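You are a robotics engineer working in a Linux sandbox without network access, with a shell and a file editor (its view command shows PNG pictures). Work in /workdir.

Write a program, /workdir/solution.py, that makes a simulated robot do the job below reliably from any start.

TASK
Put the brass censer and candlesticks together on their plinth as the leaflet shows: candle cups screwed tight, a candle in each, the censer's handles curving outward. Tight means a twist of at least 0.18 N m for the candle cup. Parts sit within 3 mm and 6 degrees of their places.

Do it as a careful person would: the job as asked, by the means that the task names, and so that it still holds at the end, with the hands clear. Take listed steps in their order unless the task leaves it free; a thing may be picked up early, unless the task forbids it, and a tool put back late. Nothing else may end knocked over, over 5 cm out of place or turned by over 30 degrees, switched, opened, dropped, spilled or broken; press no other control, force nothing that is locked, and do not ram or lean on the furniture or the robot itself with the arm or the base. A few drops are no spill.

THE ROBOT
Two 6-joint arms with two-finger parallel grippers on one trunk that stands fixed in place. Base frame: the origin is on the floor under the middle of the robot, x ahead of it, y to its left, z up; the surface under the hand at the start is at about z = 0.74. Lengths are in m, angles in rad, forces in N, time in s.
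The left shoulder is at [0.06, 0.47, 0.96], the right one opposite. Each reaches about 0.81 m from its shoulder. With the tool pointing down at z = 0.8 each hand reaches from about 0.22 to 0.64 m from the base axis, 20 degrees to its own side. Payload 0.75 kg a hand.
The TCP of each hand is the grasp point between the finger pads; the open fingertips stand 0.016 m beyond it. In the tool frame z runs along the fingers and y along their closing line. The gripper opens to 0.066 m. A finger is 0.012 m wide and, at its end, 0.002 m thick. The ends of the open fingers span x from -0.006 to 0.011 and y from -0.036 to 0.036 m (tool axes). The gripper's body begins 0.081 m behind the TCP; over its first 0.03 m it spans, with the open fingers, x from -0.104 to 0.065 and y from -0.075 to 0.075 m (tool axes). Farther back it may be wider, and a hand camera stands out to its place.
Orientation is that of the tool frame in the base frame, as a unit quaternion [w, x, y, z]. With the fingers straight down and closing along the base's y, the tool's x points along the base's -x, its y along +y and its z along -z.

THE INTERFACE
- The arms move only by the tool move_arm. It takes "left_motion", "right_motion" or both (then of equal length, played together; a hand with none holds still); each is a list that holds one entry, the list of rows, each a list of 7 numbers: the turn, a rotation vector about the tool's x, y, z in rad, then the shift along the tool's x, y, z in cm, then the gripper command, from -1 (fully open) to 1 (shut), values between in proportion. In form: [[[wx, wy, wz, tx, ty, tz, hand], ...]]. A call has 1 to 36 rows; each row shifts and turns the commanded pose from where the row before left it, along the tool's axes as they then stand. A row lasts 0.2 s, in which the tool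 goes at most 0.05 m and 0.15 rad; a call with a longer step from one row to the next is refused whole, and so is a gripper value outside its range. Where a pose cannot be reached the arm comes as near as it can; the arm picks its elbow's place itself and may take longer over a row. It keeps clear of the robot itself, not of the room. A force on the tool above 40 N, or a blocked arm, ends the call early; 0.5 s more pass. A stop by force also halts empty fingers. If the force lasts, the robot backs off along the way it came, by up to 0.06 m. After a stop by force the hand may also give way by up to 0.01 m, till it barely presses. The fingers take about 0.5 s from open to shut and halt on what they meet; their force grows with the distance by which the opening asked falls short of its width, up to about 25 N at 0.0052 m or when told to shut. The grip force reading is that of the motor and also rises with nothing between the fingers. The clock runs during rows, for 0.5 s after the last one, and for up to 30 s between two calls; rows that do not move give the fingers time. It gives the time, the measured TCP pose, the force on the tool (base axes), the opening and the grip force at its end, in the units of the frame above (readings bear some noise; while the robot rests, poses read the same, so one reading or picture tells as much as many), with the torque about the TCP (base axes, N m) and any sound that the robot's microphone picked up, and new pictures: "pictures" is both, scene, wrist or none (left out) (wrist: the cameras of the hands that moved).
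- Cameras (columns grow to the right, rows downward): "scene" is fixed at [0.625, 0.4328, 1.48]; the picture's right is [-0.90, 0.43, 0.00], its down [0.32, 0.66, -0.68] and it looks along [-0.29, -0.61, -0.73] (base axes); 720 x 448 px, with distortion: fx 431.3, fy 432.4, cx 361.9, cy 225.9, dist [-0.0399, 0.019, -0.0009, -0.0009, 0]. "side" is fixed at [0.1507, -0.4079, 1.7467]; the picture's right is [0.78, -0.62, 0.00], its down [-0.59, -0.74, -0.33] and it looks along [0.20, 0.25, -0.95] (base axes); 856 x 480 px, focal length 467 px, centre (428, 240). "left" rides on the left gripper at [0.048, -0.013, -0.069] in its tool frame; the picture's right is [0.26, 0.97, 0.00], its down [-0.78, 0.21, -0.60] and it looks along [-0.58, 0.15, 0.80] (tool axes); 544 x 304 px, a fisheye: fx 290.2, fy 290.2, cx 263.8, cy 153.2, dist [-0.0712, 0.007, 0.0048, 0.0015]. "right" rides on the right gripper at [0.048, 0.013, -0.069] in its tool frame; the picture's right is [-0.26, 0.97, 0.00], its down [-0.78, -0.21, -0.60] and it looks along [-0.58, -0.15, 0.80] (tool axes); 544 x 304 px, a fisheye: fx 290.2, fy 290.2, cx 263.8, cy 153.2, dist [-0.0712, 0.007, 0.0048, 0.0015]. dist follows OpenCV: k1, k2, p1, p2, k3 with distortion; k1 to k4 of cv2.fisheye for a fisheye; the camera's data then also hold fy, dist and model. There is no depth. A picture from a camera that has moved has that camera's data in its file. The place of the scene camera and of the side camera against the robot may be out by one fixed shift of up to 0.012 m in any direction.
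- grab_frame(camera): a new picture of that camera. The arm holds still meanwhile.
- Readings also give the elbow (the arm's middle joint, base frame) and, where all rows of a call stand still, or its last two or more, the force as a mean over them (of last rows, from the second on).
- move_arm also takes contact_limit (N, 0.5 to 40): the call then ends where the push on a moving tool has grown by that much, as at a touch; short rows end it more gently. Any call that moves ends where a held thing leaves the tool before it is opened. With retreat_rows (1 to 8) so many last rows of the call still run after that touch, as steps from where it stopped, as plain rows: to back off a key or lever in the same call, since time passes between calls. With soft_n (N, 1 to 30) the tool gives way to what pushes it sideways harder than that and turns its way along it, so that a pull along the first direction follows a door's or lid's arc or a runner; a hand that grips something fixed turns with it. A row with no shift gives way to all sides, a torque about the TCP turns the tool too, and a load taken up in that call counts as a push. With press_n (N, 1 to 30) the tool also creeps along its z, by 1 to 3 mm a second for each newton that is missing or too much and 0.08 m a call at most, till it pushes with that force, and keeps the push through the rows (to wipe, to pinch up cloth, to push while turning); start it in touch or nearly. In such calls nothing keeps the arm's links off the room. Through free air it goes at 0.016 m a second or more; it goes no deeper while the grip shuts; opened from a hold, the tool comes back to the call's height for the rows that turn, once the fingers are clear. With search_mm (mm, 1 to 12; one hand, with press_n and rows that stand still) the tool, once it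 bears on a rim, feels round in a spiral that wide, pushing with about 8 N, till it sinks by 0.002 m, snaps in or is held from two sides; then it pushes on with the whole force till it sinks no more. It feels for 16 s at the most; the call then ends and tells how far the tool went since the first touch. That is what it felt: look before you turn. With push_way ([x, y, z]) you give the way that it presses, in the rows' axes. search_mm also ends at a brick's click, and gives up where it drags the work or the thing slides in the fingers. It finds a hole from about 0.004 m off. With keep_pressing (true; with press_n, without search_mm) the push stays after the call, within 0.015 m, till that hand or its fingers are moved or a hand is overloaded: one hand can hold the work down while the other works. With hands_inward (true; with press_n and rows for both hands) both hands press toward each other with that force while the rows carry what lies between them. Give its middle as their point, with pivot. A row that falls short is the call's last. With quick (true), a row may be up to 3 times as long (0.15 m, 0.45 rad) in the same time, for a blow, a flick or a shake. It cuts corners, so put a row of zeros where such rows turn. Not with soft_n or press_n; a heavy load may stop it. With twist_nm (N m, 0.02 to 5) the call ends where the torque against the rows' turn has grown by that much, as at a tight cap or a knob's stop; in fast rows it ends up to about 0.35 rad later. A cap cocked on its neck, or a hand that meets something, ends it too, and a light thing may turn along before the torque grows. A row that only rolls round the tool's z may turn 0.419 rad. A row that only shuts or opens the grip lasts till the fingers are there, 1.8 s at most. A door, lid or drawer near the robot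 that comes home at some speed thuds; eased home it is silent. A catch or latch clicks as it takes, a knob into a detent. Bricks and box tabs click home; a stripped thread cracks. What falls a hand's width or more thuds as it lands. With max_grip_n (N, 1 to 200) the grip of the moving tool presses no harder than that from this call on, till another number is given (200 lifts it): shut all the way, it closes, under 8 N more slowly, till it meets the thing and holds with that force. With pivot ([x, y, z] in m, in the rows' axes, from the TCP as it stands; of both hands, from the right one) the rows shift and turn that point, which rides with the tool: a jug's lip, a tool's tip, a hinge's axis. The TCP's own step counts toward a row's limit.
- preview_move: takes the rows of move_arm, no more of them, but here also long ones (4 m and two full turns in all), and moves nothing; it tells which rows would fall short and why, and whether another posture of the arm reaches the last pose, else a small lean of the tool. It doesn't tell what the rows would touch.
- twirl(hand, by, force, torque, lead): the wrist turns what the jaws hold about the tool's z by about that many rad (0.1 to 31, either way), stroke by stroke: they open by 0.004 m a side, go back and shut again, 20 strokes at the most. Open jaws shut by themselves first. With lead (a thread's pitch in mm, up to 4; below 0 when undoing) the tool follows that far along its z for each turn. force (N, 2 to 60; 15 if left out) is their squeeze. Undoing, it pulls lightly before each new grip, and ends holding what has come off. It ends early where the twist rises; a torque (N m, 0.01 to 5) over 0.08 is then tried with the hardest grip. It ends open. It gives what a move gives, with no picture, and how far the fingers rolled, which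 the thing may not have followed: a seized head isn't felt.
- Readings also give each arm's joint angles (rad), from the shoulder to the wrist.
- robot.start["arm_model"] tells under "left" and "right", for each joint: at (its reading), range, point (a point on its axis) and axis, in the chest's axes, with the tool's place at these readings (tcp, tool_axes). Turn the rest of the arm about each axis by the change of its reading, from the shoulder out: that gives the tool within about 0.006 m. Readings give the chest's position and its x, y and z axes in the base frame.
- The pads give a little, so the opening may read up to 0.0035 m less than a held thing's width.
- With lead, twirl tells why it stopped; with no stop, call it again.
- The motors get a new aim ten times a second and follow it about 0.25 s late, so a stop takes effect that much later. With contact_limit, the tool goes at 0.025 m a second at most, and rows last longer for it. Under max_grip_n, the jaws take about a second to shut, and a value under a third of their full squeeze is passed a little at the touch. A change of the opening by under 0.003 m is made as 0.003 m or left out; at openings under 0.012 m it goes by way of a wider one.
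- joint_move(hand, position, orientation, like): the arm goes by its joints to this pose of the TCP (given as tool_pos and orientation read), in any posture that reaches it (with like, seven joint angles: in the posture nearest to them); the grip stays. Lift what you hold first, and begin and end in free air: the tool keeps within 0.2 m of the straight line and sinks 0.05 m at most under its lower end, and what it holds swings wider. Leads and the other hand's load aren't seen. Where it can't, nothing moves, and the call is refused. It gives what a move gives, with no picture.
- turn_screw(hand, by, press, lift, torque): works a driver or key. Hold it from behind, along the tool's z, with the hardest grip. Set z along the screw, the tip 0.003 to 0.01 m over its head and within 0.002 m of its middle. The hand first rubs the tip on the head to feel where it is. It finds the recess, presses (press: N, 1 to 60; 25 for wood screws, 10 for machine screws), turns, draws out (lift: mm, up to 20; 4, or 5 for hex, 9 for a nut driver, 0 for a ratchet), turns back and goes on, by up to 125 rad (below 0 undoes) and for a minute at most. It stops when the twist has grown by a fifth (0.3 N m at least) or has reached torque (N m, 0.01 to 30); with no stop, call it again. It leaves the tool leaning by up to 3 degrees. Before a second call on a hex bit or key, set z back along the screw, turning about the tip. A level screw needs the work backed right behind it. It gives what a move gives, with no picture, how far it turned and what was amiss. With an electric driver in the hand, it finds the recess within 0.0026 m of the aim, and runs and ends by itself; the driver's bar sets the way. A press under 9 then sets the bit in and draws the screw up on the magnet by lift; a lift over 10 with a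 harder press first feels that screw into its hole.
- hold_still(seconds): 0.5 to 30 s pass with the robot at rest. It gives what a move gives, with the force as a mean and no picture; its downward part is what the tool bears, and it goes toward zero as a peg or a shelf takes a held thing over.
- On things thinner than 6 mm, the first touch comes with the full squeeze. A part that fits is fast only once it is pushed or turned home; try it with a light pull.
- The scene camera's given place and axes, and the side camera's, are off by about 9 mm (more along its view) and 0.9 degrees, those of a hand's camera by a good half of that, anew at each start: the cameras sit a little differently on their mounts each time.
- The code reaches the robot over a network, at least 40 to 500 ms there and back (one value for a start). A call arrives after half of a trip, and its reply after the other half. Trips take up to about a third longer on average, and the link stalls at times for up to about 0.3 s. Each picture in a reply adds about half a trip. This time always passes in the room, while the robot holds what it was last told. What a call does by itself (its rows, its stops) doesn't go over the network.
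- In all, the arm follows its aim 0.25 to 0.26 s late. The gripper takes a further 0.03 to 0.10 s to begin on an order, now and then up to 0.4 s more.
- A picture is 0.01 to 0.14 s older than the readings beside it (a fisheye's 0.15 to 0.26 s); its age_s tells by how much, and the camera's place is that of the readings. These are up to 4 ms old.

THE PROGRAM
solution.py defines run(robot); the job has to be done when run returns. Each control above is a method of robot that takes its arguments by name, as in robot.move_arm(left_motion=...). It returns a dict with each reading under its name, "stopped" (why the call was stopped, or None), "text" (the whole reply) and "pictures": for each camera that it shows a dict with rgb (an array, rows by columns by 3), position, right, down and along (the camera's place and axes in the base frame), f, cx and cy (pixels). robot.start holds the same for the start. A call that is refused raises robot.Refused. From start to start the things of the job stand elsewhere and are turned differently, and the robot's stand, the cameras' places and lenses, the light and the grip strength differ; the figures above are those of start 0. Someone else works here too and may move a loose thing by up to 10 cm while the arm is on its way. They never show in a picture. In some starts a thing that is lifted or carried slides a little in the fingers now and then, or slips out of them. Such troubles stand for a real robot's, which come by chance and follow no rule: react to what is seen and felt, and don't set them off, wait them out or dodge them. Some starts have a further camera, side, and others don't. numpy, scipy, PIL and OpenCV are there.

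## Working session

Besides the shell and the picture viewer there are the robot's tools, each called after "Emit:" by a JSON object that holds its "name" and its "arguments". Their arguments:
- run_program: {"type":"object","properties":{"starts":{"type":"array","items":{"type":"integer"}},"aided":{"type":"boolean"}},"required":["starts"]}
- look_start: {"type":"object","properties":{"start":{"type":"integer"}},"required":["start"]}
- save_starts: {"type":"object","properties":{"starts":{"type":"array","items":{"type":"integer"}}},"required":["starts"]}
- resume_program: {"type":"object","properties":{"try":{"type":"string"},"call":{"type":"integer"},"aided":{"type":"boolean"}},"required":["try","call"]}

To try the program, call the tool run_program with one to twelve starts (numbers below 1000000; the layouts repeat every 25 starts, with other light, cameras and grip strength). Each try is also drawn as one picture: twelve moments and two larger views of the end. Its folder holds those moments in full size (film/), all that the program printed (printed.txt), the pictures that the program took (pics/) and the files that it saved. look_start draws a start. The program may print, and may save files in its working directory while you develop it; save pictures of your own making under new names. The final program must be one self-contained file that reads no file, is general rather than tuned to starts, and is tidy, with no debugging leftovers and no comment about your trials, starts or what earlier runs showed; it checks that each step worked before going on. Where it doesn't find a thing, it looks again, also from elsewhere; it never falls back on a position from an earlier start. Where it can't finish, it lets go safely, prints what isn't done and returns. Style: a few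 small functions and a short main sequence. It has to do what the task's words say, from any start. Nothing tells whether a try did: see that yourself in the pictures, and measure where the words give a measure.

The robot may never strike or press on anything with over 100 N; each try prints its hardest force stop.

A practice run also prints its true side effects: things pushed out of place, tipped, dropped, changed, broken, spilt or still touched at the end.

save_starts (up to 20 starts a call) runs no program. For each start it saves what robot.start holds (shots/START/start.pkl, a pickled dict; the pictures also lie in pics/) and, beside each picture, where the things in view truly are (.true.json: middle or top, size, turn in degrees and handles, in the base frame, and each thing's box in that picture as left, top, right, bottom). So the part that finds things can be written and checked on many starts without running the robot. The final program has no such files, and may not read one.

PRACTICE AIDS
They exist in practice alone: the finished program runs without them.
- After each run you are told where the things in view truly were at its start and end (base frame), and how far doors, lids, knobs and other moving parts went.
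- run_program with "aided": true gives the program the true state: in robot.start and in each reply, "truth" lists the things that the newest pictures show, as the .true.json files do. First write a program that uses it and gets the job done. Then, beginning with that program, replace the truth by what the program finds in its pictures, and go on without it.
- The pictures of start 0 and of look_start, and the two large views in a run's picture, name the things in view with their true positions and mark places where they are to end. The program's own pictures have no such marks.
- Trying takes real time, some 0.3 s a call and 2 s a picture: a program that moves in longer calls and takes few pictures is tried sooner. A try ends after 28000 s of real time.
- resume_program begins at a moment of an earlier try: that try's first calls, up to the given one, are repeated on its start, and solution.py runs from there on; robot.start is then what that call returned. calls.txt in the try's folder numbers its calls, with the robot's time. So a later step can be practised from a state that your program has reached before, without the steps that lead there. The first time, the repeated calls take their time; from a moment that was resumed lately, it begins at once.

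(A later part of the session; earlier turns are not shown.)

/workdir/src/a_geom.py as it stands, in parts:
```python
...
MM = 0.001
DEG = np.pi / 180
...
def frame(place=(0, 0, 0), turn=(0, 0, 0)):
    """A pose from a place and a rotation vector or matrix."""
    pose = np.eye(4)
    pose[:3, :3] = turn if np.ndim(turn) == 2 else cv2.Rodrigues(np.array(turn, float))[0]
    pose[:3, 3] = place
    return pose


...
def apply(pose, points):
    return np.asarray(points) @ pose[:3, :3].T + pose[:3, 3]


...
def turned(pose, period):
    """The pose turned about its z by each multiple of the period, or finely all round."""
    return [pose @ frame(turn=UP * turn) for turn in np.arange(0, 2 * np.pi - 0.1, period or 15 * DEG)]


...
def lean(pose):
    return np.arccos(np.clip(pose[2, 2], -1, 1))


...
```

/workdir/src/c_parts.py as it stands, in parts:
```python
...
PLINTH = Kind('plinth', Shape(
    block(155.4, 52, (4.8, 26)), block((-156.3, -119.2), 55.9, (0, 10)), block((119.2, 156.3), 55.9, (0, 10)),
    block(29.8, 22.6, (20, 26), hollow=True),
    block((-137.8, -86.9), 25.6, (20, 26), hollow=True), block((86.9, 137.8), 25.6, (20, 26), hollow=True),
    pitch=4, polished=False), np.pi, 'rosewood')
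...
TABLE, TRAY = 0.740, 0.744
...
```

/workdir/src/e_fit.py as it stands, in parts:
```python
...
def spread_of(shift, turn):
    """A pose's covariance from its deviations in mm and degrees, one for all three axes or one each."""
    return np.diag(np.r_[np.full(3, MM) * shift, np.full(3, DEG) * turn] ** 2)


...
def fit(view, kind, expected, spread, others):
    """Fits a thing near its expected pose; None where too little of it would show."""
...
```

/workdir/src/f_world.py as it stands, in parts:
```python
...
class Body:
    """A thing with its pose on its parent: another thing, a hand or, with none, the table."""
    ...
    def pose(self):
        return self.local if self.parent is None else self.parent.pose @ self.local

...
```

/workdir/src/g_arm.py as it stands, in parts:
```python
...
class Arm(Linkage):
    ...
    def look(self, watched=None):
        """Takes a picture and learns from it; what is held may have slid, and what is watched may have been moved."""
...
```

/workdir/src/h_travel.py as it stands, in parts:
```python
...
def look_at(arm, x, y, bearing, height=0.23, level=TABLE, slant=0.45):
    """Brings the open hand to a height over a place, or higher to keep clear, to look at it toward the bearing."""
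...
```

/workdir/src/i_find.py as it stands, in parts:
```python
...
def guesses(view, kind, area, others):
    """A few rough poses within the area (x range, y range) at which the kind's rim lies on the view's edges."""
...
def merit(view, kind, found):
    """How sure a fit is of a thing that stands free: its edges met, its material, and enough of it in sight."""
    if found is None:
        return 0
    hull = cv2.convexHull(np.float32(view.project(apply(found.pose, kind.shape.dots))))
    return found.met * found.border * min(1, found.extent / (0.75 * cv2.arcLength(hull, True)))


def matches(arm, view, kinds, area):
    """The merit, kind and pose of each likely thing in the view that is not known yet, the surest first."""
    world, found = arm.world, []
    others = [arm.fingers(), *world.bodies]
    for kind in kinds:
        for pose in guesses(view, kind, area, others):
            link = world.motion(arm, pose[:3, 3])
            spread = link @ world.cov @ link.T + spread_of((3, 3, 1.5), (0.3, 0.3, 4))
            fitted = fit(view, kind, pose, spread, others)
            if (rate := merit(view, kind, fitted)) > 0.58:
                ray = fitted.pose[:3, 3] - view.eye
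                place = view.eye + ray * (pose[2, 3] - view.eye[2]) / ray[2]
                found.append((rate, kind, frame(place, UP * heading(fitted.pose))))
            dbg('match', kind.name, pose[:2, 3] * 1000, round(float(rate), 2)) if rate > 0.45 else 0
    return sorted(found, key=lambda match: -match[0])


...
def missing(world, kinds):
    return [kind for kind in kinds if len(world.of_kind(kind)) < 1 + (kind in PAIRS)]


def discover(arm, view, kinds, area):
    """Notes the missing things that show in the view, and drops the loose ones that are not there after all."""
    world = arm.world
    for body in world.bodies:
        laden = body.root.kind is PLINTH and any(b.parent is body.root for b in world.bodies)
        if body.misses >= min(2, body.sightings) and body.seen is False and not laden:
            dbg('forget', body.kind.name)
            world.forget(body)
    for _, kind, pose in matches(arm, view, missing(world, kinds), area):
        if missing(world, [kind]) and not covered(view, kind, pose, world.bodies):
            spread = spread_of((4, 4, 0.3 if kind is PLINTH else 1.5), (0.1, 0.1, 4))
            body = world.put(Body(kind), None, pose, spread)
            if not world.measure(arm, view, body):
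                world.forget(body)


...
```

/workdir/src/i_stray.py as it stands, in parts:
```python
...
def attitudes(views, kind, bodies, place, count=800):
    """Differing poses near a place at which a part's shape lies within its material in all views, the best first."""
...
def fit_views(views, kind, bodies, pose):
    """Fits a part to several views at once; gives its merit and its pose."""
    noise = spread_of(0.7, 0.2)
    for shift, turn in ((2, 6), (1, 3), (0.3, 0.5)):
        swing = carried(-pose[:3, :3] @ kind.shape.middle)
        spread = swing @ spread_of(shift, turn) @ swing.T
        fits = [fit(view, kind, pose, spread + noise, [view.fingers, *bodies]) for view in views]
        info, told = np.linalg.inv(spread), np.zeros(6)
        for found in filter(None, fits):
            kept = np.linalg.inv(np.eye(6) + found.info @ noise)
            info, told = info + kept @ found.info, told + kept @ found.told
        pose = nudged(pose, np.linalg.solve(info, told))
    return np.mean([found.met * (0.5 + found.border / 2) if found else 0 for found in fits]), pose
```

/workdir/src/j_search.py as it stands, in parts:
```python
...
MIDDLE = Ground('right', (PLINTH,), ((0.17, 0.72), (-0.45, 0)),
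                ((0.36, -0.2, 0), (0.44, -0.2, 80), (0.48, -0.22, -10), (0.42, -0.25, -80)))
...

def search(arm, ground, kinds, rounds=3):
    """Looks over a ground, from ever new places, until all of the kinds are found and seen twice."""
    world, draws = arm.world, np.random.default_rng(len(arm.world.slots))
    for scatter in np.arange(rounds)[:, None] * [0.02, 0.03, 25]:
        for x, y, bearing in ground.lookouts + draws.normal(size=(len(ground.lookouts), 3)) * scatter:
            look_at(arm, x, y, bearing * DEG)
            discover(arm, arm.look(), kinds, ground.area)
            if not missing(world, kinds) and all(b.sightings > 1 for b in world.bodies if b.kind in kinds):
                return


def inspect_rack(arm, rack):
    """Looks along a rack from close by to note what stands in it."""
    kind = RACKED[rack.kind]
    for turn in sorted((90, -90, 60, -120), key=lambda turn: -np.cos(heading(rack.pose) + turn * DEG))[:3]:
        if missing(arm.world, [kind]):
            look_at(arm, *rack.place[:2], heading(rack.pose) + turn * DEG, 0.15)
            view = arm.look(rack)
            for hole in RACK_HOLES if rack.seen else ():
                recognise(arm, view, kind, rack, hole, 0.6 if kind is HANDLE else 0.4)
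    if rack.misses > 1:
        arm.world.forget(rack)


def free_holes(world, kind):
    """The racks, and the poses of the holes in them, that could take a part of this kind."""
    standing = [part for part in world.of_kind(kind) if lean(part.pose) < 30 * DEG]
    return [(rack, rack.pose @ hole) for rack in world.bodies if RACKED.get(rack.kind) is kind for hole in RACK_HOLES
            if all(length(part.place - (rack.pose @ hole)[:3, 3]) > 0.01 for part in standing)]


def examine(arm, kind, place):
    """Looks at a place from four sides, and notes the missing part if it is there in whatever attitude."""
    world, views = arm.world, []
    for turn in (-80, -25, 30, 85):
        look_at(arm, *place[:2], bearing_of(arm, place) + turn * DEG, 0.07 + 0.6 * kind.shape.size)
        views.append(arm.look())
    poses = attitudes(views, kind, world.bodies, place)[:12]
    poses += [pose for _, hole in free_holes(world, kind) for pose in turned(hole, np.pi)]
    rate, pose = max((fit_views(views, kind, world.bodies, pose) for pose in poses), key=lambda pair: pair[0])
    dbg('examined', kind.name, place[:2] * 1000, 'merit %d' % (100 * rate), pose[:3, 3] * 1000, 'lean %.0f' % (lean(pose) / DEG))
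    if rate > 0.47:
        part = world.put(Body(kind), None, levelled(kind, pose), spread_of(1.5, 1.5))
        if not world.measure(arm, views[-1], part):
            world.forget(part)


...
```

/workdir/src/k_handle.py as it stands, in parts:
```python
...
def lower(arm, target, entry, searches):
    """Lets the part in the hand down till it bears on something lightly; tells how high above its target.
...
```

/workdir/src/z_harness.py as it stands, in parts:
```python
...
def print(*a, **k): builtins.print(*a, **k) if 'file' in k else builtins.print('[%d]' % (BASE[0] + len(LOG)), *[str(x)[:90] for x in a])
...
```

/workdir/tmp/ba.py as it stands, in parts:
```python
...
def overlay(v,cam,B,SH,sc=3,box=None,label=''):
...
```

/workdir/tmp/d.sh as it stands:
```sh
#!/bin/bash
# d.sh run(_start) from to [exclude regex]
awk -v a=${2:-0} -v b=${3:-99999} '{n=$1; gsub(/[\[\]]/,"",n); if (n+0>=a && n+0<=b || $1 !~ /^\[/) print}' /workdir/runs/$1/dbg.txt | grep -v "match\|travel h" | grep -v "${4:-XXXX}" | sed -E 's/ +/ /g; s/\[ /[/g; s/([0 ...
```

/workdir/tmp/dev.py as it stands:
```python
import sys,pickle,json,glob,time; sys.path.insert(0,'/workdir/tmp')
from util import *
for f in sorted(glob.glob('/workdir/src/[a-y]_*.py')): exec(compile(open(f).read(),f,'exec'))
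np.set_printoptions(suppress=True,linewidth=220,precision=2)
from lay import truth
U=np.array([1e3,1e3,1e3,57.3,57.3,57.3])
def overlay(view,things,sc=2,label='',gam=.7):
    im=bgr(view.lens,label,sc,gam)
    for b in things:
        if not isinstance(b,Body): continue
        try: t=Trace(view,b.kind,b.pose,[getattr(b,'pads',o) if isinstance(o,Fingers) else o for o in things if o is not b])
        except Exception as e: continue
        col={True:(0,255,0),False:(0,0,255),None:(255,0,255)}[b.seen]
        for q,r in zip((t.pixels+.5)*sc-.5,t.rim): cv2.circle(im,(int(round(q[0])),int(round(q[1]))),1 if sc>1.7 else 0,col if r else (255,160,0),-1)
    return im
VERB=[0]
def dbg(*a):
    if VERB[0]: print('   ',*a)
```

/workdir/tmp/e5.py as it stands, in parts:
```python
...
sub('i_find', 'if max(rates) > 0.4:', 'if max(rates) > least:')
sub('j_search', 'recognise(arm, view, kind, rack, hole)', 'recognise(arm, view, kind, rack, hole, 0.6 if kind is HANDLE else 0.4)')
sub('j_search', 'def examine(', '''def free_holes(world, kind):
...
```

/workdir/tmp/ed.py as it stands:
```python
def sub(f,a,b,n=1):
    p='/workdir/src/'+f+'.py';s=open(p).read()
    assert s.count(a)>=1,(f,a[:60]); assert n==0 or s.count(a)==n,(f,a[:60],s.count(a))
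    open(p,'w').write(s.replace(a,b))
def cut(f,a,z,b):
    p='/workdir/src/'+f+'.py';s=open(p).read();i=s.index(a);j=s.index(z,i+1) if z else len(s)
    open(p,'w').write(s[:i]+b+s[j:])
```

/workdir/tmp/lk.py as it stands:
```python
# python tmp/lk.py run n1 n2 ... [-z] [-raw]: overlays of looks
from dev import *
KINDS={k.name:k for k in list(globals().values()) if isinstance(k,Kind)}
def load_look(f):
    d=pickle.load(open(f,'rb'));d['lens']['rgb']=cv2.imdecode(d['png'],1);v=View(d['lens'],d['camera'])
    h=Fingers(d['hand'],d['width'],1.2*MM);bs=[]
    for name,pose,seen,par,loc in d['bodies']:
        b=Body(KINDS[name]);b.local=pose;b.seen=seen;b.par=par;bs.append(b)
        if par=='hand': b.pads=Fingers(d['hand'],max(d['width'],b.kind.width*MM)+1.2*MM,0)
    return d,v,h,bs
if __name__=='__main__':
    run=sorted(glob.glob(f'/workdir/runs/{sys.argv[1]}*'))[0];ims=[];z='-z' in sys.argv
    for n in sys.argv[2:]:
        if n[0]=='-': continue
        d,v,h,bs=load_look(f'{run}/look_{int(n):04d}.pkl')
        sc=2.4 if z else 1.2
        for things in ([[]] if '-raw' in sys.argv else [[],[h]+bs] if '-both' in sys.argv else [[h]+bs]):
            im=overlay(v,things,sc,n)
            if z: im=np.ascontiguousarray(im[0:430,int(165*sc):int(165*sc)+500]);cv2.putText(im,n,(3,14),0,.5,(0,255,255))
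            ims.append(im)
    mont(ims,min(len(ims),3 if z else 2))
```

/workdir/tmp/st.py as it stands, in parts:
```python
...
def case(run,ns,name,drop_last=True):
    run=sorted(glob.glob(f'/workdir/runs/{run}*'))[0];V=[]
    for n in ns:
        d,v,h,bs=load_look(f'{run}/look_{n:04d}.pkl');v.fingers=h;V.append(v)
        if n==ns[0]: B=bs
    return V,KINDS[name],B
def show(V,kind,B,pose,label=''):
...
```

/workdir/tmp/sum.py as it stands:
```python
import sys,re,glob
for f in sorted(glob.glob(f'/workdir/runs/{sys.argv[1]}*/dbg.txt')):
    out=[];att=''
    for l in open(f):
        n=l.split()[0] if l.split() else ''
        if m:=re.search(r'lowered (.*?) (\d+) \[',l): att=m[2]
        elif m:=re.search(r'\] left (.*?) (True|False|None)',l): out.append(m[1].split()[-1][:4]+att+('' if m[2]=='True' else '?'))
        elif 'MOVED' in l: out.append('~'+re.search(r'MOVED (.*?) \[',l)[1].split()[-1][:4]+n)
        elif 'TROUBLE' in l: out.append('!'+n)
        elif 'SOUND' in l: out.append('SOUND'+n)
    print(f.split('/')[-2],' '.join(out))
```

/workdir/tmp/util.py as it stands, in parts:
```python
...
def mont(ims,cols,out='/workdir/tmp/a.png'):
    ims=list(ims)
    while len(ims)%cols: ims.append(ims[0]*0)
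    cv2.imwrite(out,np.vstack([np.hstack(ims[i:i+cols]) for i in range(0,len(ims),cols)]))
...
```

```bash
cd /workdir
python tmp/sum.py 026; for s in 116 119 122 121 123; do echo == $s; grep "DROP\|TROUBLE\|examined\|near \|MOVED" runs/026_start$s/dbg.txt | sed -E 's/ +/ /g' | cut -c1-110 | uniq | tail -12; done
```

```text
026_start116 pede2 bowl0 hand1 hand0 lid0 fini3? foot0 foot0 stem0 ![732] stem1 pan0 ![1005] ![1026] ![1026] ![1026]
026_start117 ![128] pede0 bowl0 hand0 hand4 lid0 fini1? foot0 foot0 stem0 ![774] stem0 pan0 pan0 ![1067] cup0 cup0 cand1 cand0
026_start118 pede3 bowl0 ![277] hand2 hand0 lid0 ~fini[517] fini0? foot0 foot0 stem0 stem0 pan0 pan0 ![1091] cup0 cup0? ![1476] cand0 cand0
026_start119 ![169] ![218] pede0 bowl0 hand0 hand0 lid0 fini0? foot1 foot0 ![742] stem0 ![846] ![885] ![968] stem0 pan0 SOUND[1208] ![1208] ![1236] ![1236] ![1236]
026_start120 pede3 bowl0 hand0 hand0 lid0 fini0? ![498] foot0 foot1 ![708] stem0 stem0 pan0 pan0 cup0 ![1244] cup0 cand0 cand0
026_start121 pede0 bowl0 hand0 hand0 lid0 fini0? ![396] foot0 foot6 stem0 stem0 pan0 pan0 ![1045] ![1236] cup0 cup0 ![1462] ![1483] ![1483] ![1483]
026_start122 pede2 bowl0 hand0 hand0 lid0 fini0? foot7 foot1 ![674] stem0 ![817] ![853] stem0 ![1032] pan0 ![1129] ![1150] ![1150] ![1150]
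026_start123 ![127] pede6 bowl0 hand0 hand0 lid0 fini0? foot0 foot2 ~stem[738] stem0 stem0 ![909] pan0 pan0 cup0? ![1272] ![1338] cup0 ![1599] ![1677] ![1677] ![1677]
== 116
[886] near left drip pan cost 0.2 (0, 0, array([ 0.26, -0.05, 0.74]))
[984] near left drip pan cost 0.4 (0, 0, array([ 0.26, -0.05, 0.74]))
[1004] PRACTICE DROP drip pan
[1005] DROP drip pan [403.06 166.16 785.73]
[1005] TROUBLE the drip pan has left the fingers
[1026] examined drip pan [406.36 170.32] merit 76 [403.39 167.33 761.13] lean 180
[1026] near left drip pan cost inf False
[1026] TROUBLE cannot reach the drip pan or its place
[1026] near left drip pan cost inf False
[1026] TROUBLE cannot reach the drip pan or its place
[1026] near left drip pan cost inf False
[1026] TROUBLE cannot reach the drip pan or its place
== 119
[994] examined stem [304.71 86.53] merit 66 [324.17 79.16 756.66] lean 78
[1062] near left drip pan cost 0.2 (0, 0, array([0.33, 0.06, 0.74]))
[1148] near left drip pan cost 0.2 (0, 0, array([0.33, 0.06, 0.74]))
[1208] DROP drip pan [325.93 57.99 921.81]
[1208] TROUBLE the drip pan has left the fingers
[1236] examined drip pan [324.68 9.44] merit 65 [320.56 10.17 763.16] lean 166
[1236] near right drip pan cost inf False
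[1236] TROUBLE cannot reach the drip pan or its place
[1236] near right drip pan cost inf False
[1236] TROUBLE cannot reach the drip pan or its place
[1236] near right drip pan cost inf False
[1236] TROUBLE cannot reach the drip pan or its place
== 122
[1058] examined drip pan [318.5 74.98] merit 70 [316.19 71.31 743.32] lean 2
[1107] near left drip pan cost 0.1 (0, 0, array([0.32, 0.07, 0.74]))
[1128] PRACTICE DROP drip pan
[1129] DROP drip pan [410.5 176.5 781.58]
[1129] TROUBLE the drip pan has left the fingers
[1150] examined drip pan [417.98 179.05] merit 73 [415.07 176.7 764.15] lean 163
[1150] near left drip pan cost inf False
[1150] TROUBLE cannot reach the drip pan or its place
[1150] near left drip pan cost inf False
[1150] TROUBLE cannot reach the drip pan or its place
[1150] near left drip pan cost inf False
[1150] TROUBLE cannot reach the drip pan or its place
== 121
[1284] near left candle cup cost 0.2 (0, 0, array([ 0.27, -0.06, 0.74]))
[1440] near left candle cost 2.3 (14, 14, array([ 0.27, -0.06, 0.74]))
[1461] PRACTICE DROP candle
[1462] DROP candle [550.67 71.68 795.59]
[1462] TROUBLE the candle has left the fingers
[1483] examined candle [672.22 29.67] merit 79 [655.5 0.44 748.79] lean 93
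[1483] near left candle cost 86.4 False
[1483] TROUBLE cannot reach the candle or its place
[1483] near left candle cost 86.4 False
[1483] TROUBLE cannot reach the candle or its place
[1483] near left candle cost 86.4 False
[1483] TROUBLE cannot reach the candle or its place
== 123
[1598] PRACTICE DROP candle
[1599] DROP candle [247.75 -49.03 792.94]
[1599] TROUBLE the candle has left the fingers
[1636] examined candle [247.73 -58.47] merit 42 [245.31 -50.2 815.66] lean 179
[1658] examined candle [555.5 198. ] merit 63 [526.97 151.69 743.28] lean 0
[1677] examined candle [242.2 -56.53] merit 54 [242.8 -50.24 811.92] lean 179
[1677] near right candle cost inf False
[1677] TROUBLE cannot reach the candle or its place
[1677] near right candle cost inf False
[1677] TROUBLE cannot reach the candle or its place
[1677] near right candle cost inf False
[1677] TROUBLE cannot reach the candle or its place
```

```bash
cd /workdir; for s in 117 118 119 120 121 122 123; do echo -n "$s: "; grep "DROP" runs/026_start$s/dbg.txt | sed -E 's/ +/ /g; s/PRACTICE DROP.*/P/; s/DROP //; s/\.[0-9]+//g' | tr '\n' ' '; echo; done; tmp/d.sh 026_start119 1195 1209 "line" | cut -c1-100;  tmp/d.sh 026_start122 1022 1033 "line" | cut -c1-100; tmp/d.sh 026_start123 1575 1600 "line" | cut -c1-100; cat tmp/ov.py | head -20
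```

```text
117: [127] P [128] pedestal [ 332 -453 795] [773] P [774] stem [271 -42 780] [1066] P [1067] candle cup [472 90 803] 
118: [276] P [277] handle [ 368 -496 784] [1090] P [1091] candle cup [279 5 794] [1475] P [1476] candle [281 9 783] 
119: [217] P [218] pedestal [ 527 -463 780] [741] P [742] stem [327 58 795] [846] stem [506 191 778] [885] stem [505 192 778] [968] stem [330. 66 875] [1208] drip pan [325 57 921] 
120: [497] P [498] candlestick foot [283 -0 781] [707] P [708] stem [455 -24 791] [1243] P [1244] candle cup [442 82 781] 
121: [395] P [396] candlestick foot [323 53 791] [1044] P [1045] candle cup [488 79 788] [1461] P [1462] candle [550 71 795] 
122: [673] P [674] stem [322 68 780] [817] stem [320 71 863] [1032] drip pan [318 70 779] [1128] P [1129] drip pan [410 176 781] 
123: [127] pedestal [ 272 -464 776] [908] P [909] drip pan [245 -48 786] [1271] P [1272] candle cup [461 140 793] [1598] P [1599] candle [247 -49 792] 
[1196] look r [0.6 -0.2 -0.4 0.3 0. 0.1] foot+78/91 pan+80/84
[1198] look r [0. 0.4 -0.1 -0. 0. -0. ] pan+78/78
[1200] look r [0.2 0.1 -0. -0. -0. 0. ] pan+74/80
[1202] look r [0. -0.2 -0.2 -0. 0. -0. ] pan+74/76
[1202] pick off [-0.1 0.5 2.1]
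[1204] closed 57.1 33.0
[1205] look r [0. 0. 0. 0. 0. 0.] pan+73/78
[1207] look r [-0. 0.4 0.4 -0.1 0.1 0. ] foot+78/89 pan+74/85
[1207] in hand True [-0.0 -0.0 0.0 0.1 -0.0 -0. ] 57.1
[1208] STOP move_arm stopped in row 10 (right hand): the held thing left the tool; the commanded pos
[1208] SOUND thud
[1208] DROP drip pan [325.9 57.9 921.8]
[1208] TROUBLE the drip pan has left the fingers
[1209] state saved drip pan
[1022] look r [0.2 0. -0. -0. 0.1 -0. ] pan+77/86
[1024] look r [0.2 -0.1 0.1 0. 0.1 0. ] pan+72/55
[1028] pick off [0.0 -0.4 -1.6]
[1030] closed 56.9 32.6
[1031] look r [-0.1 0. -0.2 -0. 0. 0. ] pan+72/57
[1032] STOP move_arm stopped in row 8 (right hand): the held thing left the tool; the commanded pose
[1032] DROP drip pan [318.5 70.5 779.2]
[1032] TROUBLE the drip pan has left the fingers
[1033] state saved drip pan
[1582] look r [-1. 0.2 1.4 -0.3 0.2 -0.2] 
[1584] look r [0.4 0.4 -0.7 -0. -0. -0.4] cand+68/53
[1586] look r [0.4 0.2 -0.2 -0.1 -0.2 0.1] cand+62/32
[1588] look r [0.1 0.1 -0.2 -0. 0. -0. ] cand+60/25 plin!18/19
[1592] pick off [-0.4 -1.1 -1.5]
[1594] closed 14.5 24.0
[1595] look r [-0.2 0.2 -0.6 0.1 0.1 0.1] cand!47/27
[1597] stays candle [2.6 1.8 -0.3 1.8 -3.0 -0.2] 15 60 61
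[1597] look r [0.2 -0.2 0.2 -0.1 0. -0.2] cand+60/37
[1597] in hand True [-0.1 -0.1 0.1 0.2 -0. 0. ] 14.5
[1598] PRACTICE DROP candle
[1599] DROP candle [247.7 -49.0 792.9]
[1599] TROUBLE the candle has left the fingers
[1599] state saved candle
from lk import *
ims=[]
for a in sys.argv[1:]:
  r,ns=a.split(':');run=sorted(glob.glob(f'/workdir/runs/{r}*'))[0];fs=sorted(glob.glob(run+'/look_*.pkl'))
  for n in ns.split(','):
    f=[f for f in fs if int(f[-8:-4])<=int(n)][-1];d,v,h,bs=load_look(f);ims.append(overlay(v,[h]+bs,.9,f[-8:-4]))
mont(ims,3)
```

```bash
cd /workdir; for a in 116:1006:1026 119:1209:1236 122:1130:1150 123:1600:1636; do IFS=: read s x y <<< $a; ls runs/026_start$s/look_* | sed 's/.*look_//; s/.pkl//' | awk -v a=$x -v b=$y '$1>=a && $1<=b' | tr '\n' ','; echo; done; cat tmp/lk.py | head -12
```

```text
1010,1014,1018,1022,1026,
1219,1223,1227,1231,1236,
1134,1138,1142,1146,1150,
1608,1613,1618,1622,1626,1631,1636,
# python tmp/lk.py run n1 n2 ... [-z] [-raw]: overlays of looks
from dev import *
KINDS={k.name:k for k in list(globals().values()) if isinstance(k,Kind)}
def load_look(f):
    d=pickle.load(open(f,'rb'));d['lens']['rgb']=cv2.imdecode(d['png'],1);v=View(d['lens'],d['camera'])
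    h=Fingers(d['hand'],d['width'],1.2*MM);bs=[]
    for name,pose,seen,par,loc in d['bodies']:
        b=Body(KINDS[name]);b.local=pose;b.seen=seen;b.par=par;bs.append(b)
        if par=='hand': b.pads=Fingers(d['hand'],max(d['width'],b.kind.width*MM)+1.2*MM,0)
    return d,v,h,bs
if __name__=='__main__':
    run=sorted(glob.glob(f'/workdir/runs/{sys.argv[1]}*'))[0];ims=[];z='-z' in sys.argv
```

```bash
cd /workdir; tmp/d.sh 026_start123 1535 1582 "line\|down" | cut -c1-100 | tail -12; cd tmp; python ov.py 026_start123:1575,1584,1588,1597,1622,1636
```

```text
[1553] look l [-0.4 0.1 0.1 -0. 0. -0. ] cand+71/65
[1553] in hand True [-0.9 0.3 0.0 -0.4 -0.9 0.4] 14.9
[1558] look l [0. 0.7 0.2 0.1 0.1 0.1] stem+67/88 cand+68/53
[1560] look l [-0.3 0. -0.1 0.1 -0.1 -0. ] stem+74/96 cand+70/50
[1562] look l [-0.1 0.3 0.1 -0. -0. -0. ] stem+70/95 cand+72/50
[1570] stays candle [1.5 -3.5 0.5 -4.2 -1.7 0.1] 25 65 63
[1570] look l [0. 0. 0. 0. 0. 0.] cand+63/41
[1570] lowered candle 0 [-0.2 3.9 -0.0 0.7 0.3 0.3]
[1572] look l [0.1 -0. -0.1 -0.2 0.1 0. ] foot+71/82 cand+72/39
[1574] look l [-0.3 0.5 0.6 0.1 0. 0.1] foot+77/93 pan+76/99 stem+71/93
[1574] plan candle cost 0.4 0 0 candle cup
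[1582] look r [-1. 0.2 1.4 -0.3 0.2 -0.2] 
```

View /workdir/tmp/a.png

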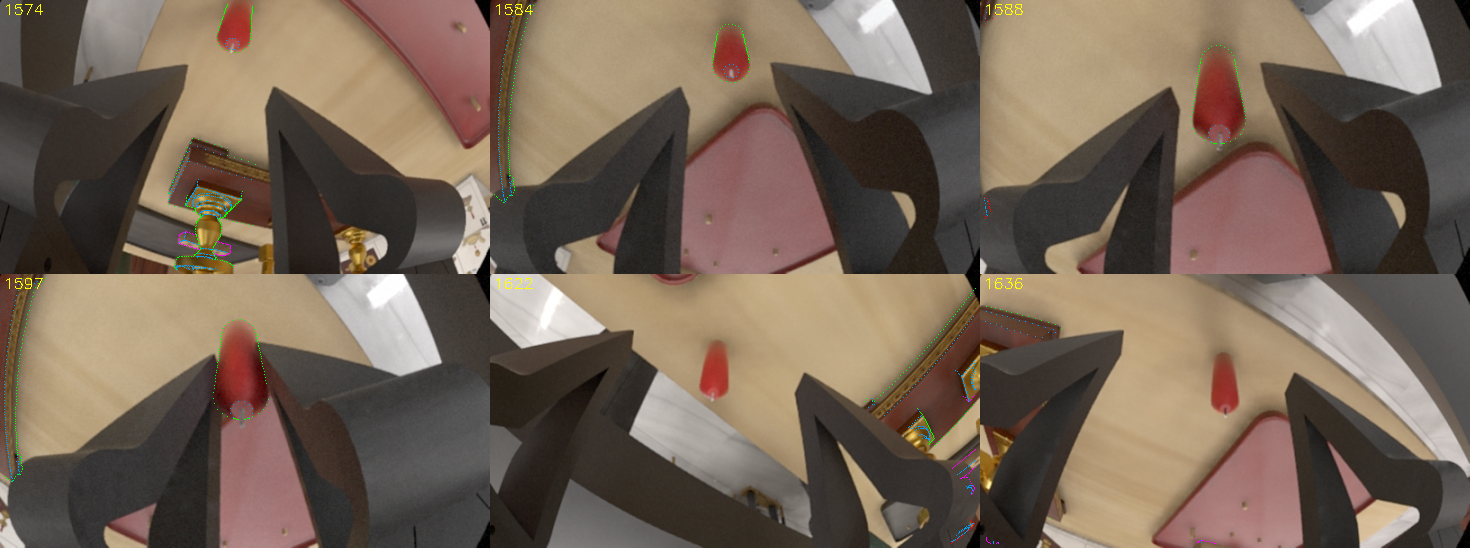

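```bash
cd /workdir/tmp; cat dev.py | head; cat > ex.py <<'E'
# python ex.py [run:call]...: replays examine() offline for the 'examined' lines
from st import *
import re
def cases(pat):
    for f in sorted(glob.glob(f'/workdir/runs/{pat}*/dbg.txt')):
        run=os.path.dirname(f);ns=[int(x[-8:-4]) for x in sorted(glob.glob(run+'/look_*.pkl'))]
        for l in open(f):
            if m:=re.match(r'\[(\d+)\] examined (.*?) \[(.*?)\] merit (\d+) .*lean (\d+)',l):
                n=int(m[1]);yield os.path.basename(run),n,[x for x in ns if x<=n][-4:],m[2],np.r_[np.array(m[3].split(),float)*MM,TRAY+.01],m[4],m[5]
def one(c):
    run,n,ns,name,place,merit_,lean_=c;V,kind,B=case(run,ns,name)
    A=attitudes(V,kind,B,place)[:12];R=sorted([fit_views(V,kind,B,p) for p in A],key=lambda r:-r[0]);o=[]
    for m,p in R:
        t='%d/%d°/%d'%(m*100,lean(p)/DEG,(apply(p,kind.shape.dots)[:,2].min()-TABLE)/MM)
        if all(abs(lean(p)-q)>.15 for _,q in o): o.append((t,lean(p)))
    return '%s:%d %s (%s/%s) '%(run.replace('start',''),n,name.split()[-1],merit_,lean_)+' '.join(t for t,_ in o[:4]),(V,kind,B,R)
if __name__=='__main__':
    from multiprocessing import Pool
    C=[c for pat in sys.argv[1:] for c in cases(pat.split(':')[0]) if ':' not in pat or c[1]==int(pat.split(':')[1])]
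    def txt(c): return one(c)[0]
    for t in Pool(os.cpu_count()).imap(txt,C): print(t)
E
nproc; time python ex.py 026
```

```text
import sys,pickle,json,glob,time; sys.path.insert(0,'/workdir/tmp')
from util import *
for f in sorted(glob.glob('/workdir/src/[a-y]_*.py')): exec(compile(open(f).read(),f,'exec'))
np.set_printoptions(suppress=True,linewidth=220,precision=2)
from lay import truth
U=np.array([1e3,1e3,1e3,57.3,57.3,57.3])
def overlay(view,things,sc=2,label='',gam=.7):
    im=bgr(view.lens,label,sc,gam)
    for b in things:
        if not isinstance(b,Body): continue
2Traceback (most recent call last):
  File "/workdir/tmp/ex.py", line 19, in <module>
    C=[c for pat in sys.argv[1:] for c in cases(pat.split(':')[0]) if ':' not in pat or c[1]==int(pat.split(':')[1])]
                                          ~~~~~^^^^^^^^^^^^^^^^^^^
  File "/workdir/tmp/ex.py", line 6, in cases
    run=os.path.dirname(f);ns=[int(x[-8:-4]) for x in sorted(glob.glob(run+'/look_*.pkl'))]
        ^^
NameError: name 'os' is not defined. Did you forget to import 'os'?

real	0m0.418s
user	0m0.544s
sys	0m0.044s
```

```bash
cd /workdir/tmp; sed -i 's/^import re$/import re,os/' ex.py; export OMP_NUM_THREADS=1 OPENBLAS_NUM_THREADS=1; time python ex.py 026
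```

```text
026_116:769 stem (68/92) 68/91°/1 44/118°/1 38/18°/0 36/161°/-13
026_116:1026 pan (76/180) 76/179°/8 75/2°/4 46/25°/2 20/102°/3
026_117:809 stem (76/1) 76/0°/2 47/177°/6 28/150°/-14 23/115°/-3
026_117:1088 cup (65/92) 65/91°/2 49/143°/2 42/162°/5 37/45°/1
026_118:298 handle (69/92) 70/92°/5 53/53°/2 47/81°/7 45/136°/5
026_118:1126 cup (68/1) 68/0°/4 40/153°/11 35/172°/8 29/49°/8
026_118:1511 candle (60/0) 60/0°/5 59/179°/-1 27/36°/8 14/152°/22
026_119:766 stem (73/0) 73/0°/4 42/170°/-6 37/14°/-1 28/29°/8
026_119:868 stem (74/0) 74/0°/4 34/12°/5 31/170°/0 28/161°/-6
026_119:907 stem (73/0) 73/0°/4 33/155°/-13 32/17°/5 31/178°/9
026_119:994 stem (66/78) 66/78°/6 34/54°/3 33/94°/11 32/103°/2
026_119:1236 pan (65/166) 65/166°/4 55/14°/7 44/1°/9 29/145°/3
026_120:529 foot (69/0) 69/0°/2 39/25°/-7 30/40°/-13 24/107°/0
026_120:729 stem (63/79) 63/79°/4 39/128°/-2 35/38°/4 35/157°/-11
026_120:1266 cup (62/81) 63/81°/5 37/142°/-3 37/176°/5 36/129°/-2
026_121:420 foot (70/0) 70/0°/2 39/21°/-7 24/101°/4 23/77°/-7
026_121:1066 cup (66/90) 66/90°/0 41/64°/0 35/23°/-7 34/161°/6
026_121:1483 candle (79/93) 79/92°/-1 44/127°/-1 21/157°/5 18/117°/0
026_122:698 stem (73/0) 73/0°/5 39/9°/-1 37/177°/9 26/31°/10
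026_122:843 stem (60/82) 59/80°/4 32/93°/10 30/127°/-9 27/32°/1
026_122:877 stem (57/91) 57/90°/3 40/114°/-1 33/33°/-6 30/74°/0
026_122:1058 pan (70/2) 70/1°/3 67/170°/3 67/179°/7 49/157°/0
026_122:1150 pan (73/163) 72/162°/3 71/17°/4 51/151°/3 25/83°/-2
026_123:946 pan (74/1) 74/1°/0 72/177°/4 63/159°/1 57/23°/-1
026_123:1293 cup (69/91) 69/90°/4 43/148°/3 42/165°/2 39/52°/2
026_123:1362 cup (68/91) 68/91°/3 43/164°/7 39/44°/-1 38/115°/0
026_123:1636 candle (42/179) 44/178°/13 32/35°/5 16/93°/32 14/51°/9
026_123:1658 candle (63/0) 62/3°/3 26/87°/7 23/140°/12 21/28°/16
026_123:1677 candle (54/179) 35/179°/16 31/32°/2 16/102°/37 16/72°/24
real	0m57.639s
user	1m47.237s
sys	0m0.188s
```

```bash
cd /workdir/tmp; cat > t.py <<'E'
from ex import *
ims=[]
for pat,n in (('026_start119',1236),('026_start122',1150)):
    c=[c for c in cases(pat) if c[1]==n][0];t,(V,kind,B,R)=one(c)
    up=[r for r in R if lean(r[1])<1.5][0]
    ims+=show(V,kind,B,up[1],'%.2f up'%up[0])
mont(ims,4)
E
python t.py
```

```text
(no output)
```

View /workdir/tmp/a.png

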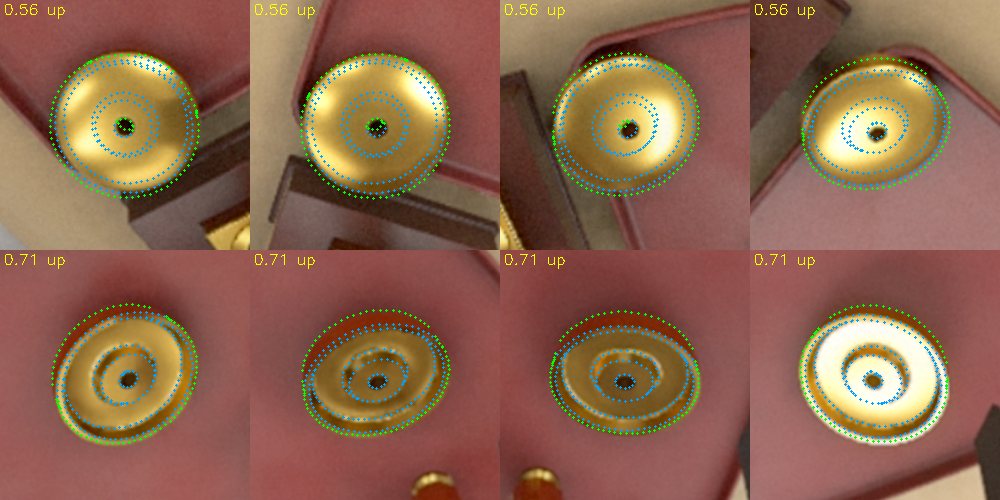

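```bash
cd /workdir
awk '{n=$1; gsub(/[\[\]]/,"",n); if (n+0<=180) print}' runs/026_start119/dbg.txt | grep "plin\|tuned\|forget\|TROUB" | sed -E 's/ +/ /g' | cut -c1-100 | head -30; ls runs/026_start119/look_* | head -14 | tr '\n' ' ' | sed 's/runs.026_start119.look_//g'
```

```text
[13] tuned left [1.03 2.27 0.27 0. 0.81 1.17] 0.9875
[29] tuned right [-0.72 2.19 -1.45 0. 2.78 -1.83] 1.0
[36] match plinth [ 338.65 -202.97] 0.5
[36] match plinth [ 336.86 -157.3 ] 0.5
[48] match plinth [ 340.96 -200.22] 0.5
[48] match plinth [ 339.84 -198.98] 0.5
[52] match plinth [ 333.79 -195.1 ] 0.55
[52] match plinth [ 336.71 -200.26] 0.55
[56] match plinth [ 337.98 -185.61] 0.46
[64] match plinth [ 341.58 -199.94] 0.5
[64] match plinth [ 342.99 -194.93] 0.5
[69] match plinth [ 335.75 -162.94] 0.5
[73] match plinth [ 330.57 -190.39] 0.53
[73] match plinth [ 332.48 -197.12] 0.52
[81] match plinth [ 340.98 -199.64] 0.45
[81] match plinth [ 340.05 -198.92] 0.45
[169] TROUBLE cannot find the plinth
[176] match plinth [ 348.54 -182.41] 0.5
[176] match plinth [ 349.63 -185.58] 0.51
0036.pkl 0040.pkl 0044.pkl 0048.pkl 0052.pkl 0056.pkl 0060.pkl 0064.pkl 0069.pkl 0073.pkl 0077.pkl 0081.pkl 0085.pkl 0090.pkl 
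```

```bash
cd /workdir; for r in runs/020_* runs/026_*; do echo -n "${r:5:3}_${r:14}: "; grep "match plinth" $r/dbg.txt | awk '{print $NF}' | sort -r | head -1 | tr '\n' ' '; grep "match plinth" $r/dbg.txt | awk '{print $1}' | uniq | wc -l | tr '\n' ';'; done; cd tmp; cat > t.py <<'E'
from lk import *
run='/workdir/runs/026_start119';ims=[]
for n in (36,52):
    d,v,h,bs=load_look(f'{run}/look_{n:04d}.pkl')
    b=Body(PLINTH);sp=spread_of(8,3);f=max((fit(v,PLINTH,p,sp,[h]) for p in guesses(v,PLINTH,MIDDLE.area,[h])),key=lambda f:merit(v,PLINTH,f));b.local=f.pose;b.seen=True
    print(f.met,f.border,merit(v,PLINTH,f),f.pose[:3,3])
    ims+=[overlay(v,[h,b],1,str(n)),cv2.cvtColor(np.uint8(v.matter['rosewood']*255),cv2.COLOR_GRAY2BGR)]
mont(ims,2)
E
python t.py
```

```text
020_102: 0.59 1;020_104: 0.65 1;020_105: 0.69 1;020_106: 0.62 1;020_107: 0.69 1;020_108: 0.81 1;020_109: 0.65 1;020_111: 0.67 1;020_112: 0.75 1;020_113: 0.71 1;020_114: 0.72 1;020_115: 0.63 1;026_116: 0.77 1;026_117: 0.76 2;026_118: 0.82 1;026_119: 0.7 14;026_120: 0.76 1;026_121: 0.65 1;026_122: 0.63 1;026_123: 0.77 2;0.6831244265488157 0.7351517 0.5022000890400026 [ 0.34 -0.2   0.74]
0.7415222883792522 0.7447189 0.5522256697964534 [ 0.34 -0.2   0.74]
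```

View /workdir/tmp/a.png

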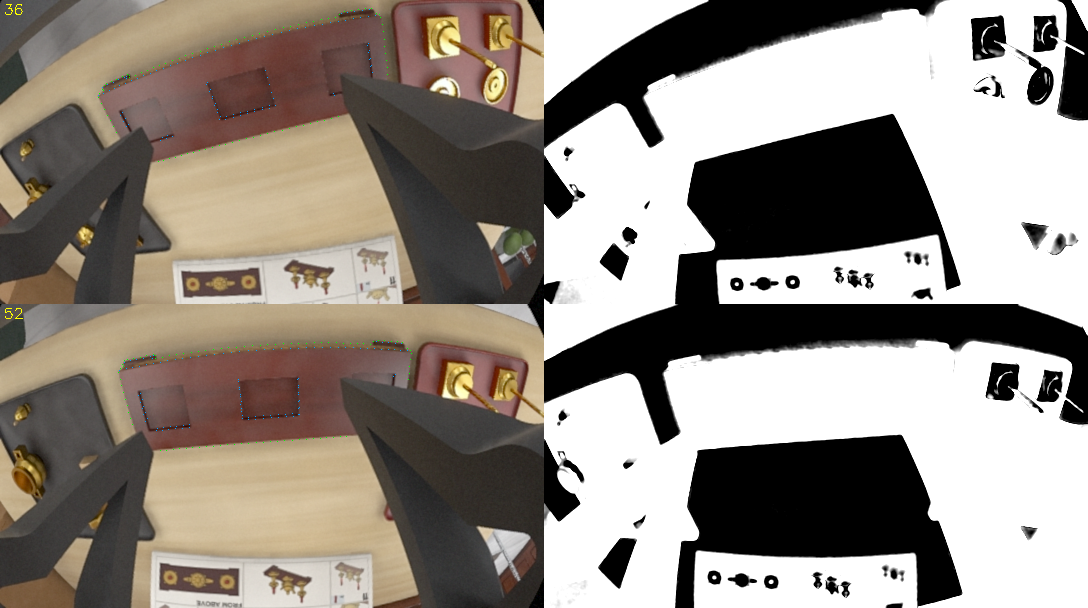

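```bash
cd /workdir; cat > tmp/p1.py <<'E'
from ed import *
sub('i_find', "def matches(arm, view, kinds, area):", "def matches(arm, view, kinds, area, least):")
sub('i_find', "merit(view, kind, fitted)) > 0.58:", "merit(view, kind, fitted)) > least:")
sub('i_find', "def discover(arm, view, kinds, area):", "def discover(arm, view, kinds, area, least):")
sub('i_find', "missing(world, kinds), area):", "missing(world, kinds), area, least):")
cut('j_search', 'def search(', 'def inspect_rack(', '''def search(arm, ground, kinds):
    """Looks over a ground, from ever new places, until all of the kinds are found and seen twice."""
    world, draws = arm.world, np.random.default_rng(len(arm.world.slots))
    for scatter, least in enumerate((0.58, 0.52, 0.47)):
        shifts = draws.normal(size=(len(ground.lookouts), 3)) * scatter * [0.02, 0.03, 25]
        for x, y, bearing in ground.lookouts + shifts:
            look_at(arm, x, y, bearing * DEG)
            discover(arm, arm.look(), kinds, ground.area, least)
            if not missing(world, kinds) and all(b.sightings > 1 for b in world.bodies if b.kind in kinds):
                return


''')
cut('i_stray', '''    return np.mean([found.met * (0.5''', None, '''    return np.mean([found.met * (0.5 + found.border / 2) if found else 0 for found in fits]), pose


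def likeliest(views, kind, bodies, place, more):
    """The merit and pose of the part that the views show near a place; more are further poses to be tried."""
    poses = attitudes(views, kind, bodies, place)[:12]
    poses += [frame([*apply(pose, kind.shape.middle)[:2], TABLE + 0.002]) for pose in poses[:3]]

    def belief(rate, pose):
        afloat = apply(pose, kind.shape.dots)[:, 2].min() - TRAY - 0.006
        return rate - 0.06 * (lean(pose) > 120 * DEG) - np.clip(10 * afloat, 0, 0.1)

    return max((fit_views(views, kind, bodies, pose) for pose in poses + more), key=lambda pair: belief(*pair))


''')
cut('j_search', "    poses = attitudes(views", "    dbg('examined'", '''    holes = [pose for _, hole in free_holes(world, kind) for pose in turned(hole, np.pi)]
    rate, pose = likeliest(views, kind, world.bodies, place, holes)
''')
E
cd tmp; python p1.py; cat > t.py <<'E'
from ex import *
for pat,ns in (('026_start116',[1026]),('026_start118',[1511]),('026_start119',[1236]),('026_start122',[1058,1150]),('026_start123',[946,1636,1677])):
  for c in cases(pat):
    if c[1] in ns:
        V,kind,B=case(c[0],c[2],c[3]);m,p=likeliest(V,kind,B,c[4],[]);print(c[0],c[1],c[3],'%.2f'%m,p[:3,3]*1e3,round(lean(p)/DEG))
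E
python t.py; cat feas.py
```

```text
026_start116 1026 drip pan 0.76 [403.47 167.12 744.74] 2
026_start118 1511 candle 0.60 [279.     7.85 745.48] 0
026_start119 1236 drip pan 0.66 [320.84  10.07 763.15] 167
026_start122 1058 drip pan 0.70 [316.42  71.64 743.39] 1
026_start122 1150 drip pan 0.71 [410.35 177.67 750.73] 17
026_start123 946 drip pan 0.74 [241.8  -46.02 740.45] 1
026_start123 1636 candle 0.64 [246.04 -50.84 743.09] 0
026_start123 1677 candle 0.67 [247.04 -50.83 739.73] 0
from lk import *
import re
def world_at(run,n):
    start,LOG=pickle.load(open(run+'/log.pkl','rb'))
    class R: pass
    R.start=start;job=Job(R)
    f=[f for f in sorted(glob.glob(run+'/look_*.pkl')) if int(f[-8:-4])<=n][-1];d=pickle.load(open(f,'rb'))
    bs=[job.world.put(Body(KINDS[b[0]]),None,b[1],spread_of(1,1)) for b in d['bodies']]
    for b,e in zip(bs,d['bodies']):
        if isinstance(e[3],int): job.world.put(b,bs[e[3]],e[1],spread_of(1,1))
    job.fitted=[b for b in bs if b.parent is not None and b.root.kind is PLINTH]
    z=np.load(run+'/bare.npz');grid=np.stack(np.meshgrid(np.arange(0.15,0.56,.004),np.arange(-.2,.2,.004),[TABLE+.002]),-1)[:,:,0]
    job.bare=grid[(z['room'][1:-1,1:-1]*.004>.042)&(grid[...,0]>.28)]
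    d0=pickle.load(open([f for f in sorted(glob.glob(run+'/look_*.pkl')) if int(f[-8:-4])<=int(re.findall(r'\[(\d+)\] state saved',open(run+'/dbg.txt').read())[0])][-1],'rb'))
    job.world.pegs=[b[1][:3,3]+UP*h for b in d0['bodies'] if KINDS[b[0]] in PEGGED for h in (.005,.015,.025)]
    job.bare=np.vstack([job.bare]+[b[1][:3,3] for b in d0['bodies'] if KINDS[b[0]] in (PEDESTAL,BOWL,LID,FOOT) and any(p.kind.name==b[0] for p in job.fitted)])
    return job
if __name__=='__main__':
  rng=np.random.default_rng(1)
  for run in sorted(glob.glob('/workdir/runs/020*'))[int(sys.argv[2])::int(sys.argv[3])]:
    out=[];t=time.time()
    for n,name in re.findall(r'\[(\d+)\] state saved (.*)',open(run+'/dbg.txt').read()):
        if name not in sys.argv[1].split(','): continue
        job=world_at(run,int(n));kind=KINDS[name]
        ps=[p for p in job.world.of_kind(kind) if p not in job.fitted]
        if not ps or not job.free_seats(kind): continue
        bearer,seat=job.free_seats(kind)[0];part=ps[0];P=part.pose
        for mode in (['nose','side'] if kind is HANDLE else ['lie']):
            if mode=='nose': pose=P@frame((.004,0,.024),(0,104*DEG,0))
            else:
                for _ in range(50):
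                    a=rng.uniform(0,6.3);part.parent=None;part.local=frame(turn=UP*a)@frame(turn=(rng.choice([-1,1])*np.pi/2,0,0) if mode=='side' else (0,np.pi/2,0))
                    pose=resting(part,np.r_[P[:2,3]+.05*np.array([np.cos(a+1),np.sin(a+1)]),TRAY]);part.local=pose
                    if KDTree(Room(job.world,part).dots).query(part.dots)[0].min()>.004: break
                pose=levelled(kind,pose)
            part.parent=None;part.local=pose;pl=Planner(job.right,part)
            c,g,goal,par=job.routes(pl,pose,bearer,seat)
            s='%s/%s %.0f'%(short(part) if 0 else name[-4:],mode[0],min(c,99))+('(%d,%d%s%s)'%(tilt(pose@g)/DEG,tilt(goal@g)/DEG,'c' if (goal@g)[2,0]<0 else '', 'R' if par is not bearer else '') if c<20 else '')
            if c>7 or part.place[1]>-.1:
                arm=job.left if part.place[1]>-.1 else job.right;gv=Planner(arm,part);rest=resting(part,np.zeros(3))
                ways=[gv.plan(pose,[frame(spot,UP*a*DEG)@rest]) for spot in job.spots(part,arm) for a in range(0,360,30)]
                c1,g1,q=min(ways,key=lambda w:w[0]+(job.routes(pl,w[2],bearer,seat)[0] if w[0]<25 else 1000));c,g,goal,par=job.routes(pl,q,bearer,seat)
                s+='>%.0f+%.0f'%(min(c1,99),min(c,99))+('(%d,%d%s%s)'%(tilt(q@g)/DEG,tilt(goal@g)/DEG,'c' if (goal@g)[2,0]<0 else '', 'R' if par is not bearer else '') if c<20 else '')
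            out.append(s)
    print(run[-3:],' | '.join(out),'%.0fs'%(time.time()-t),flush=True)
```

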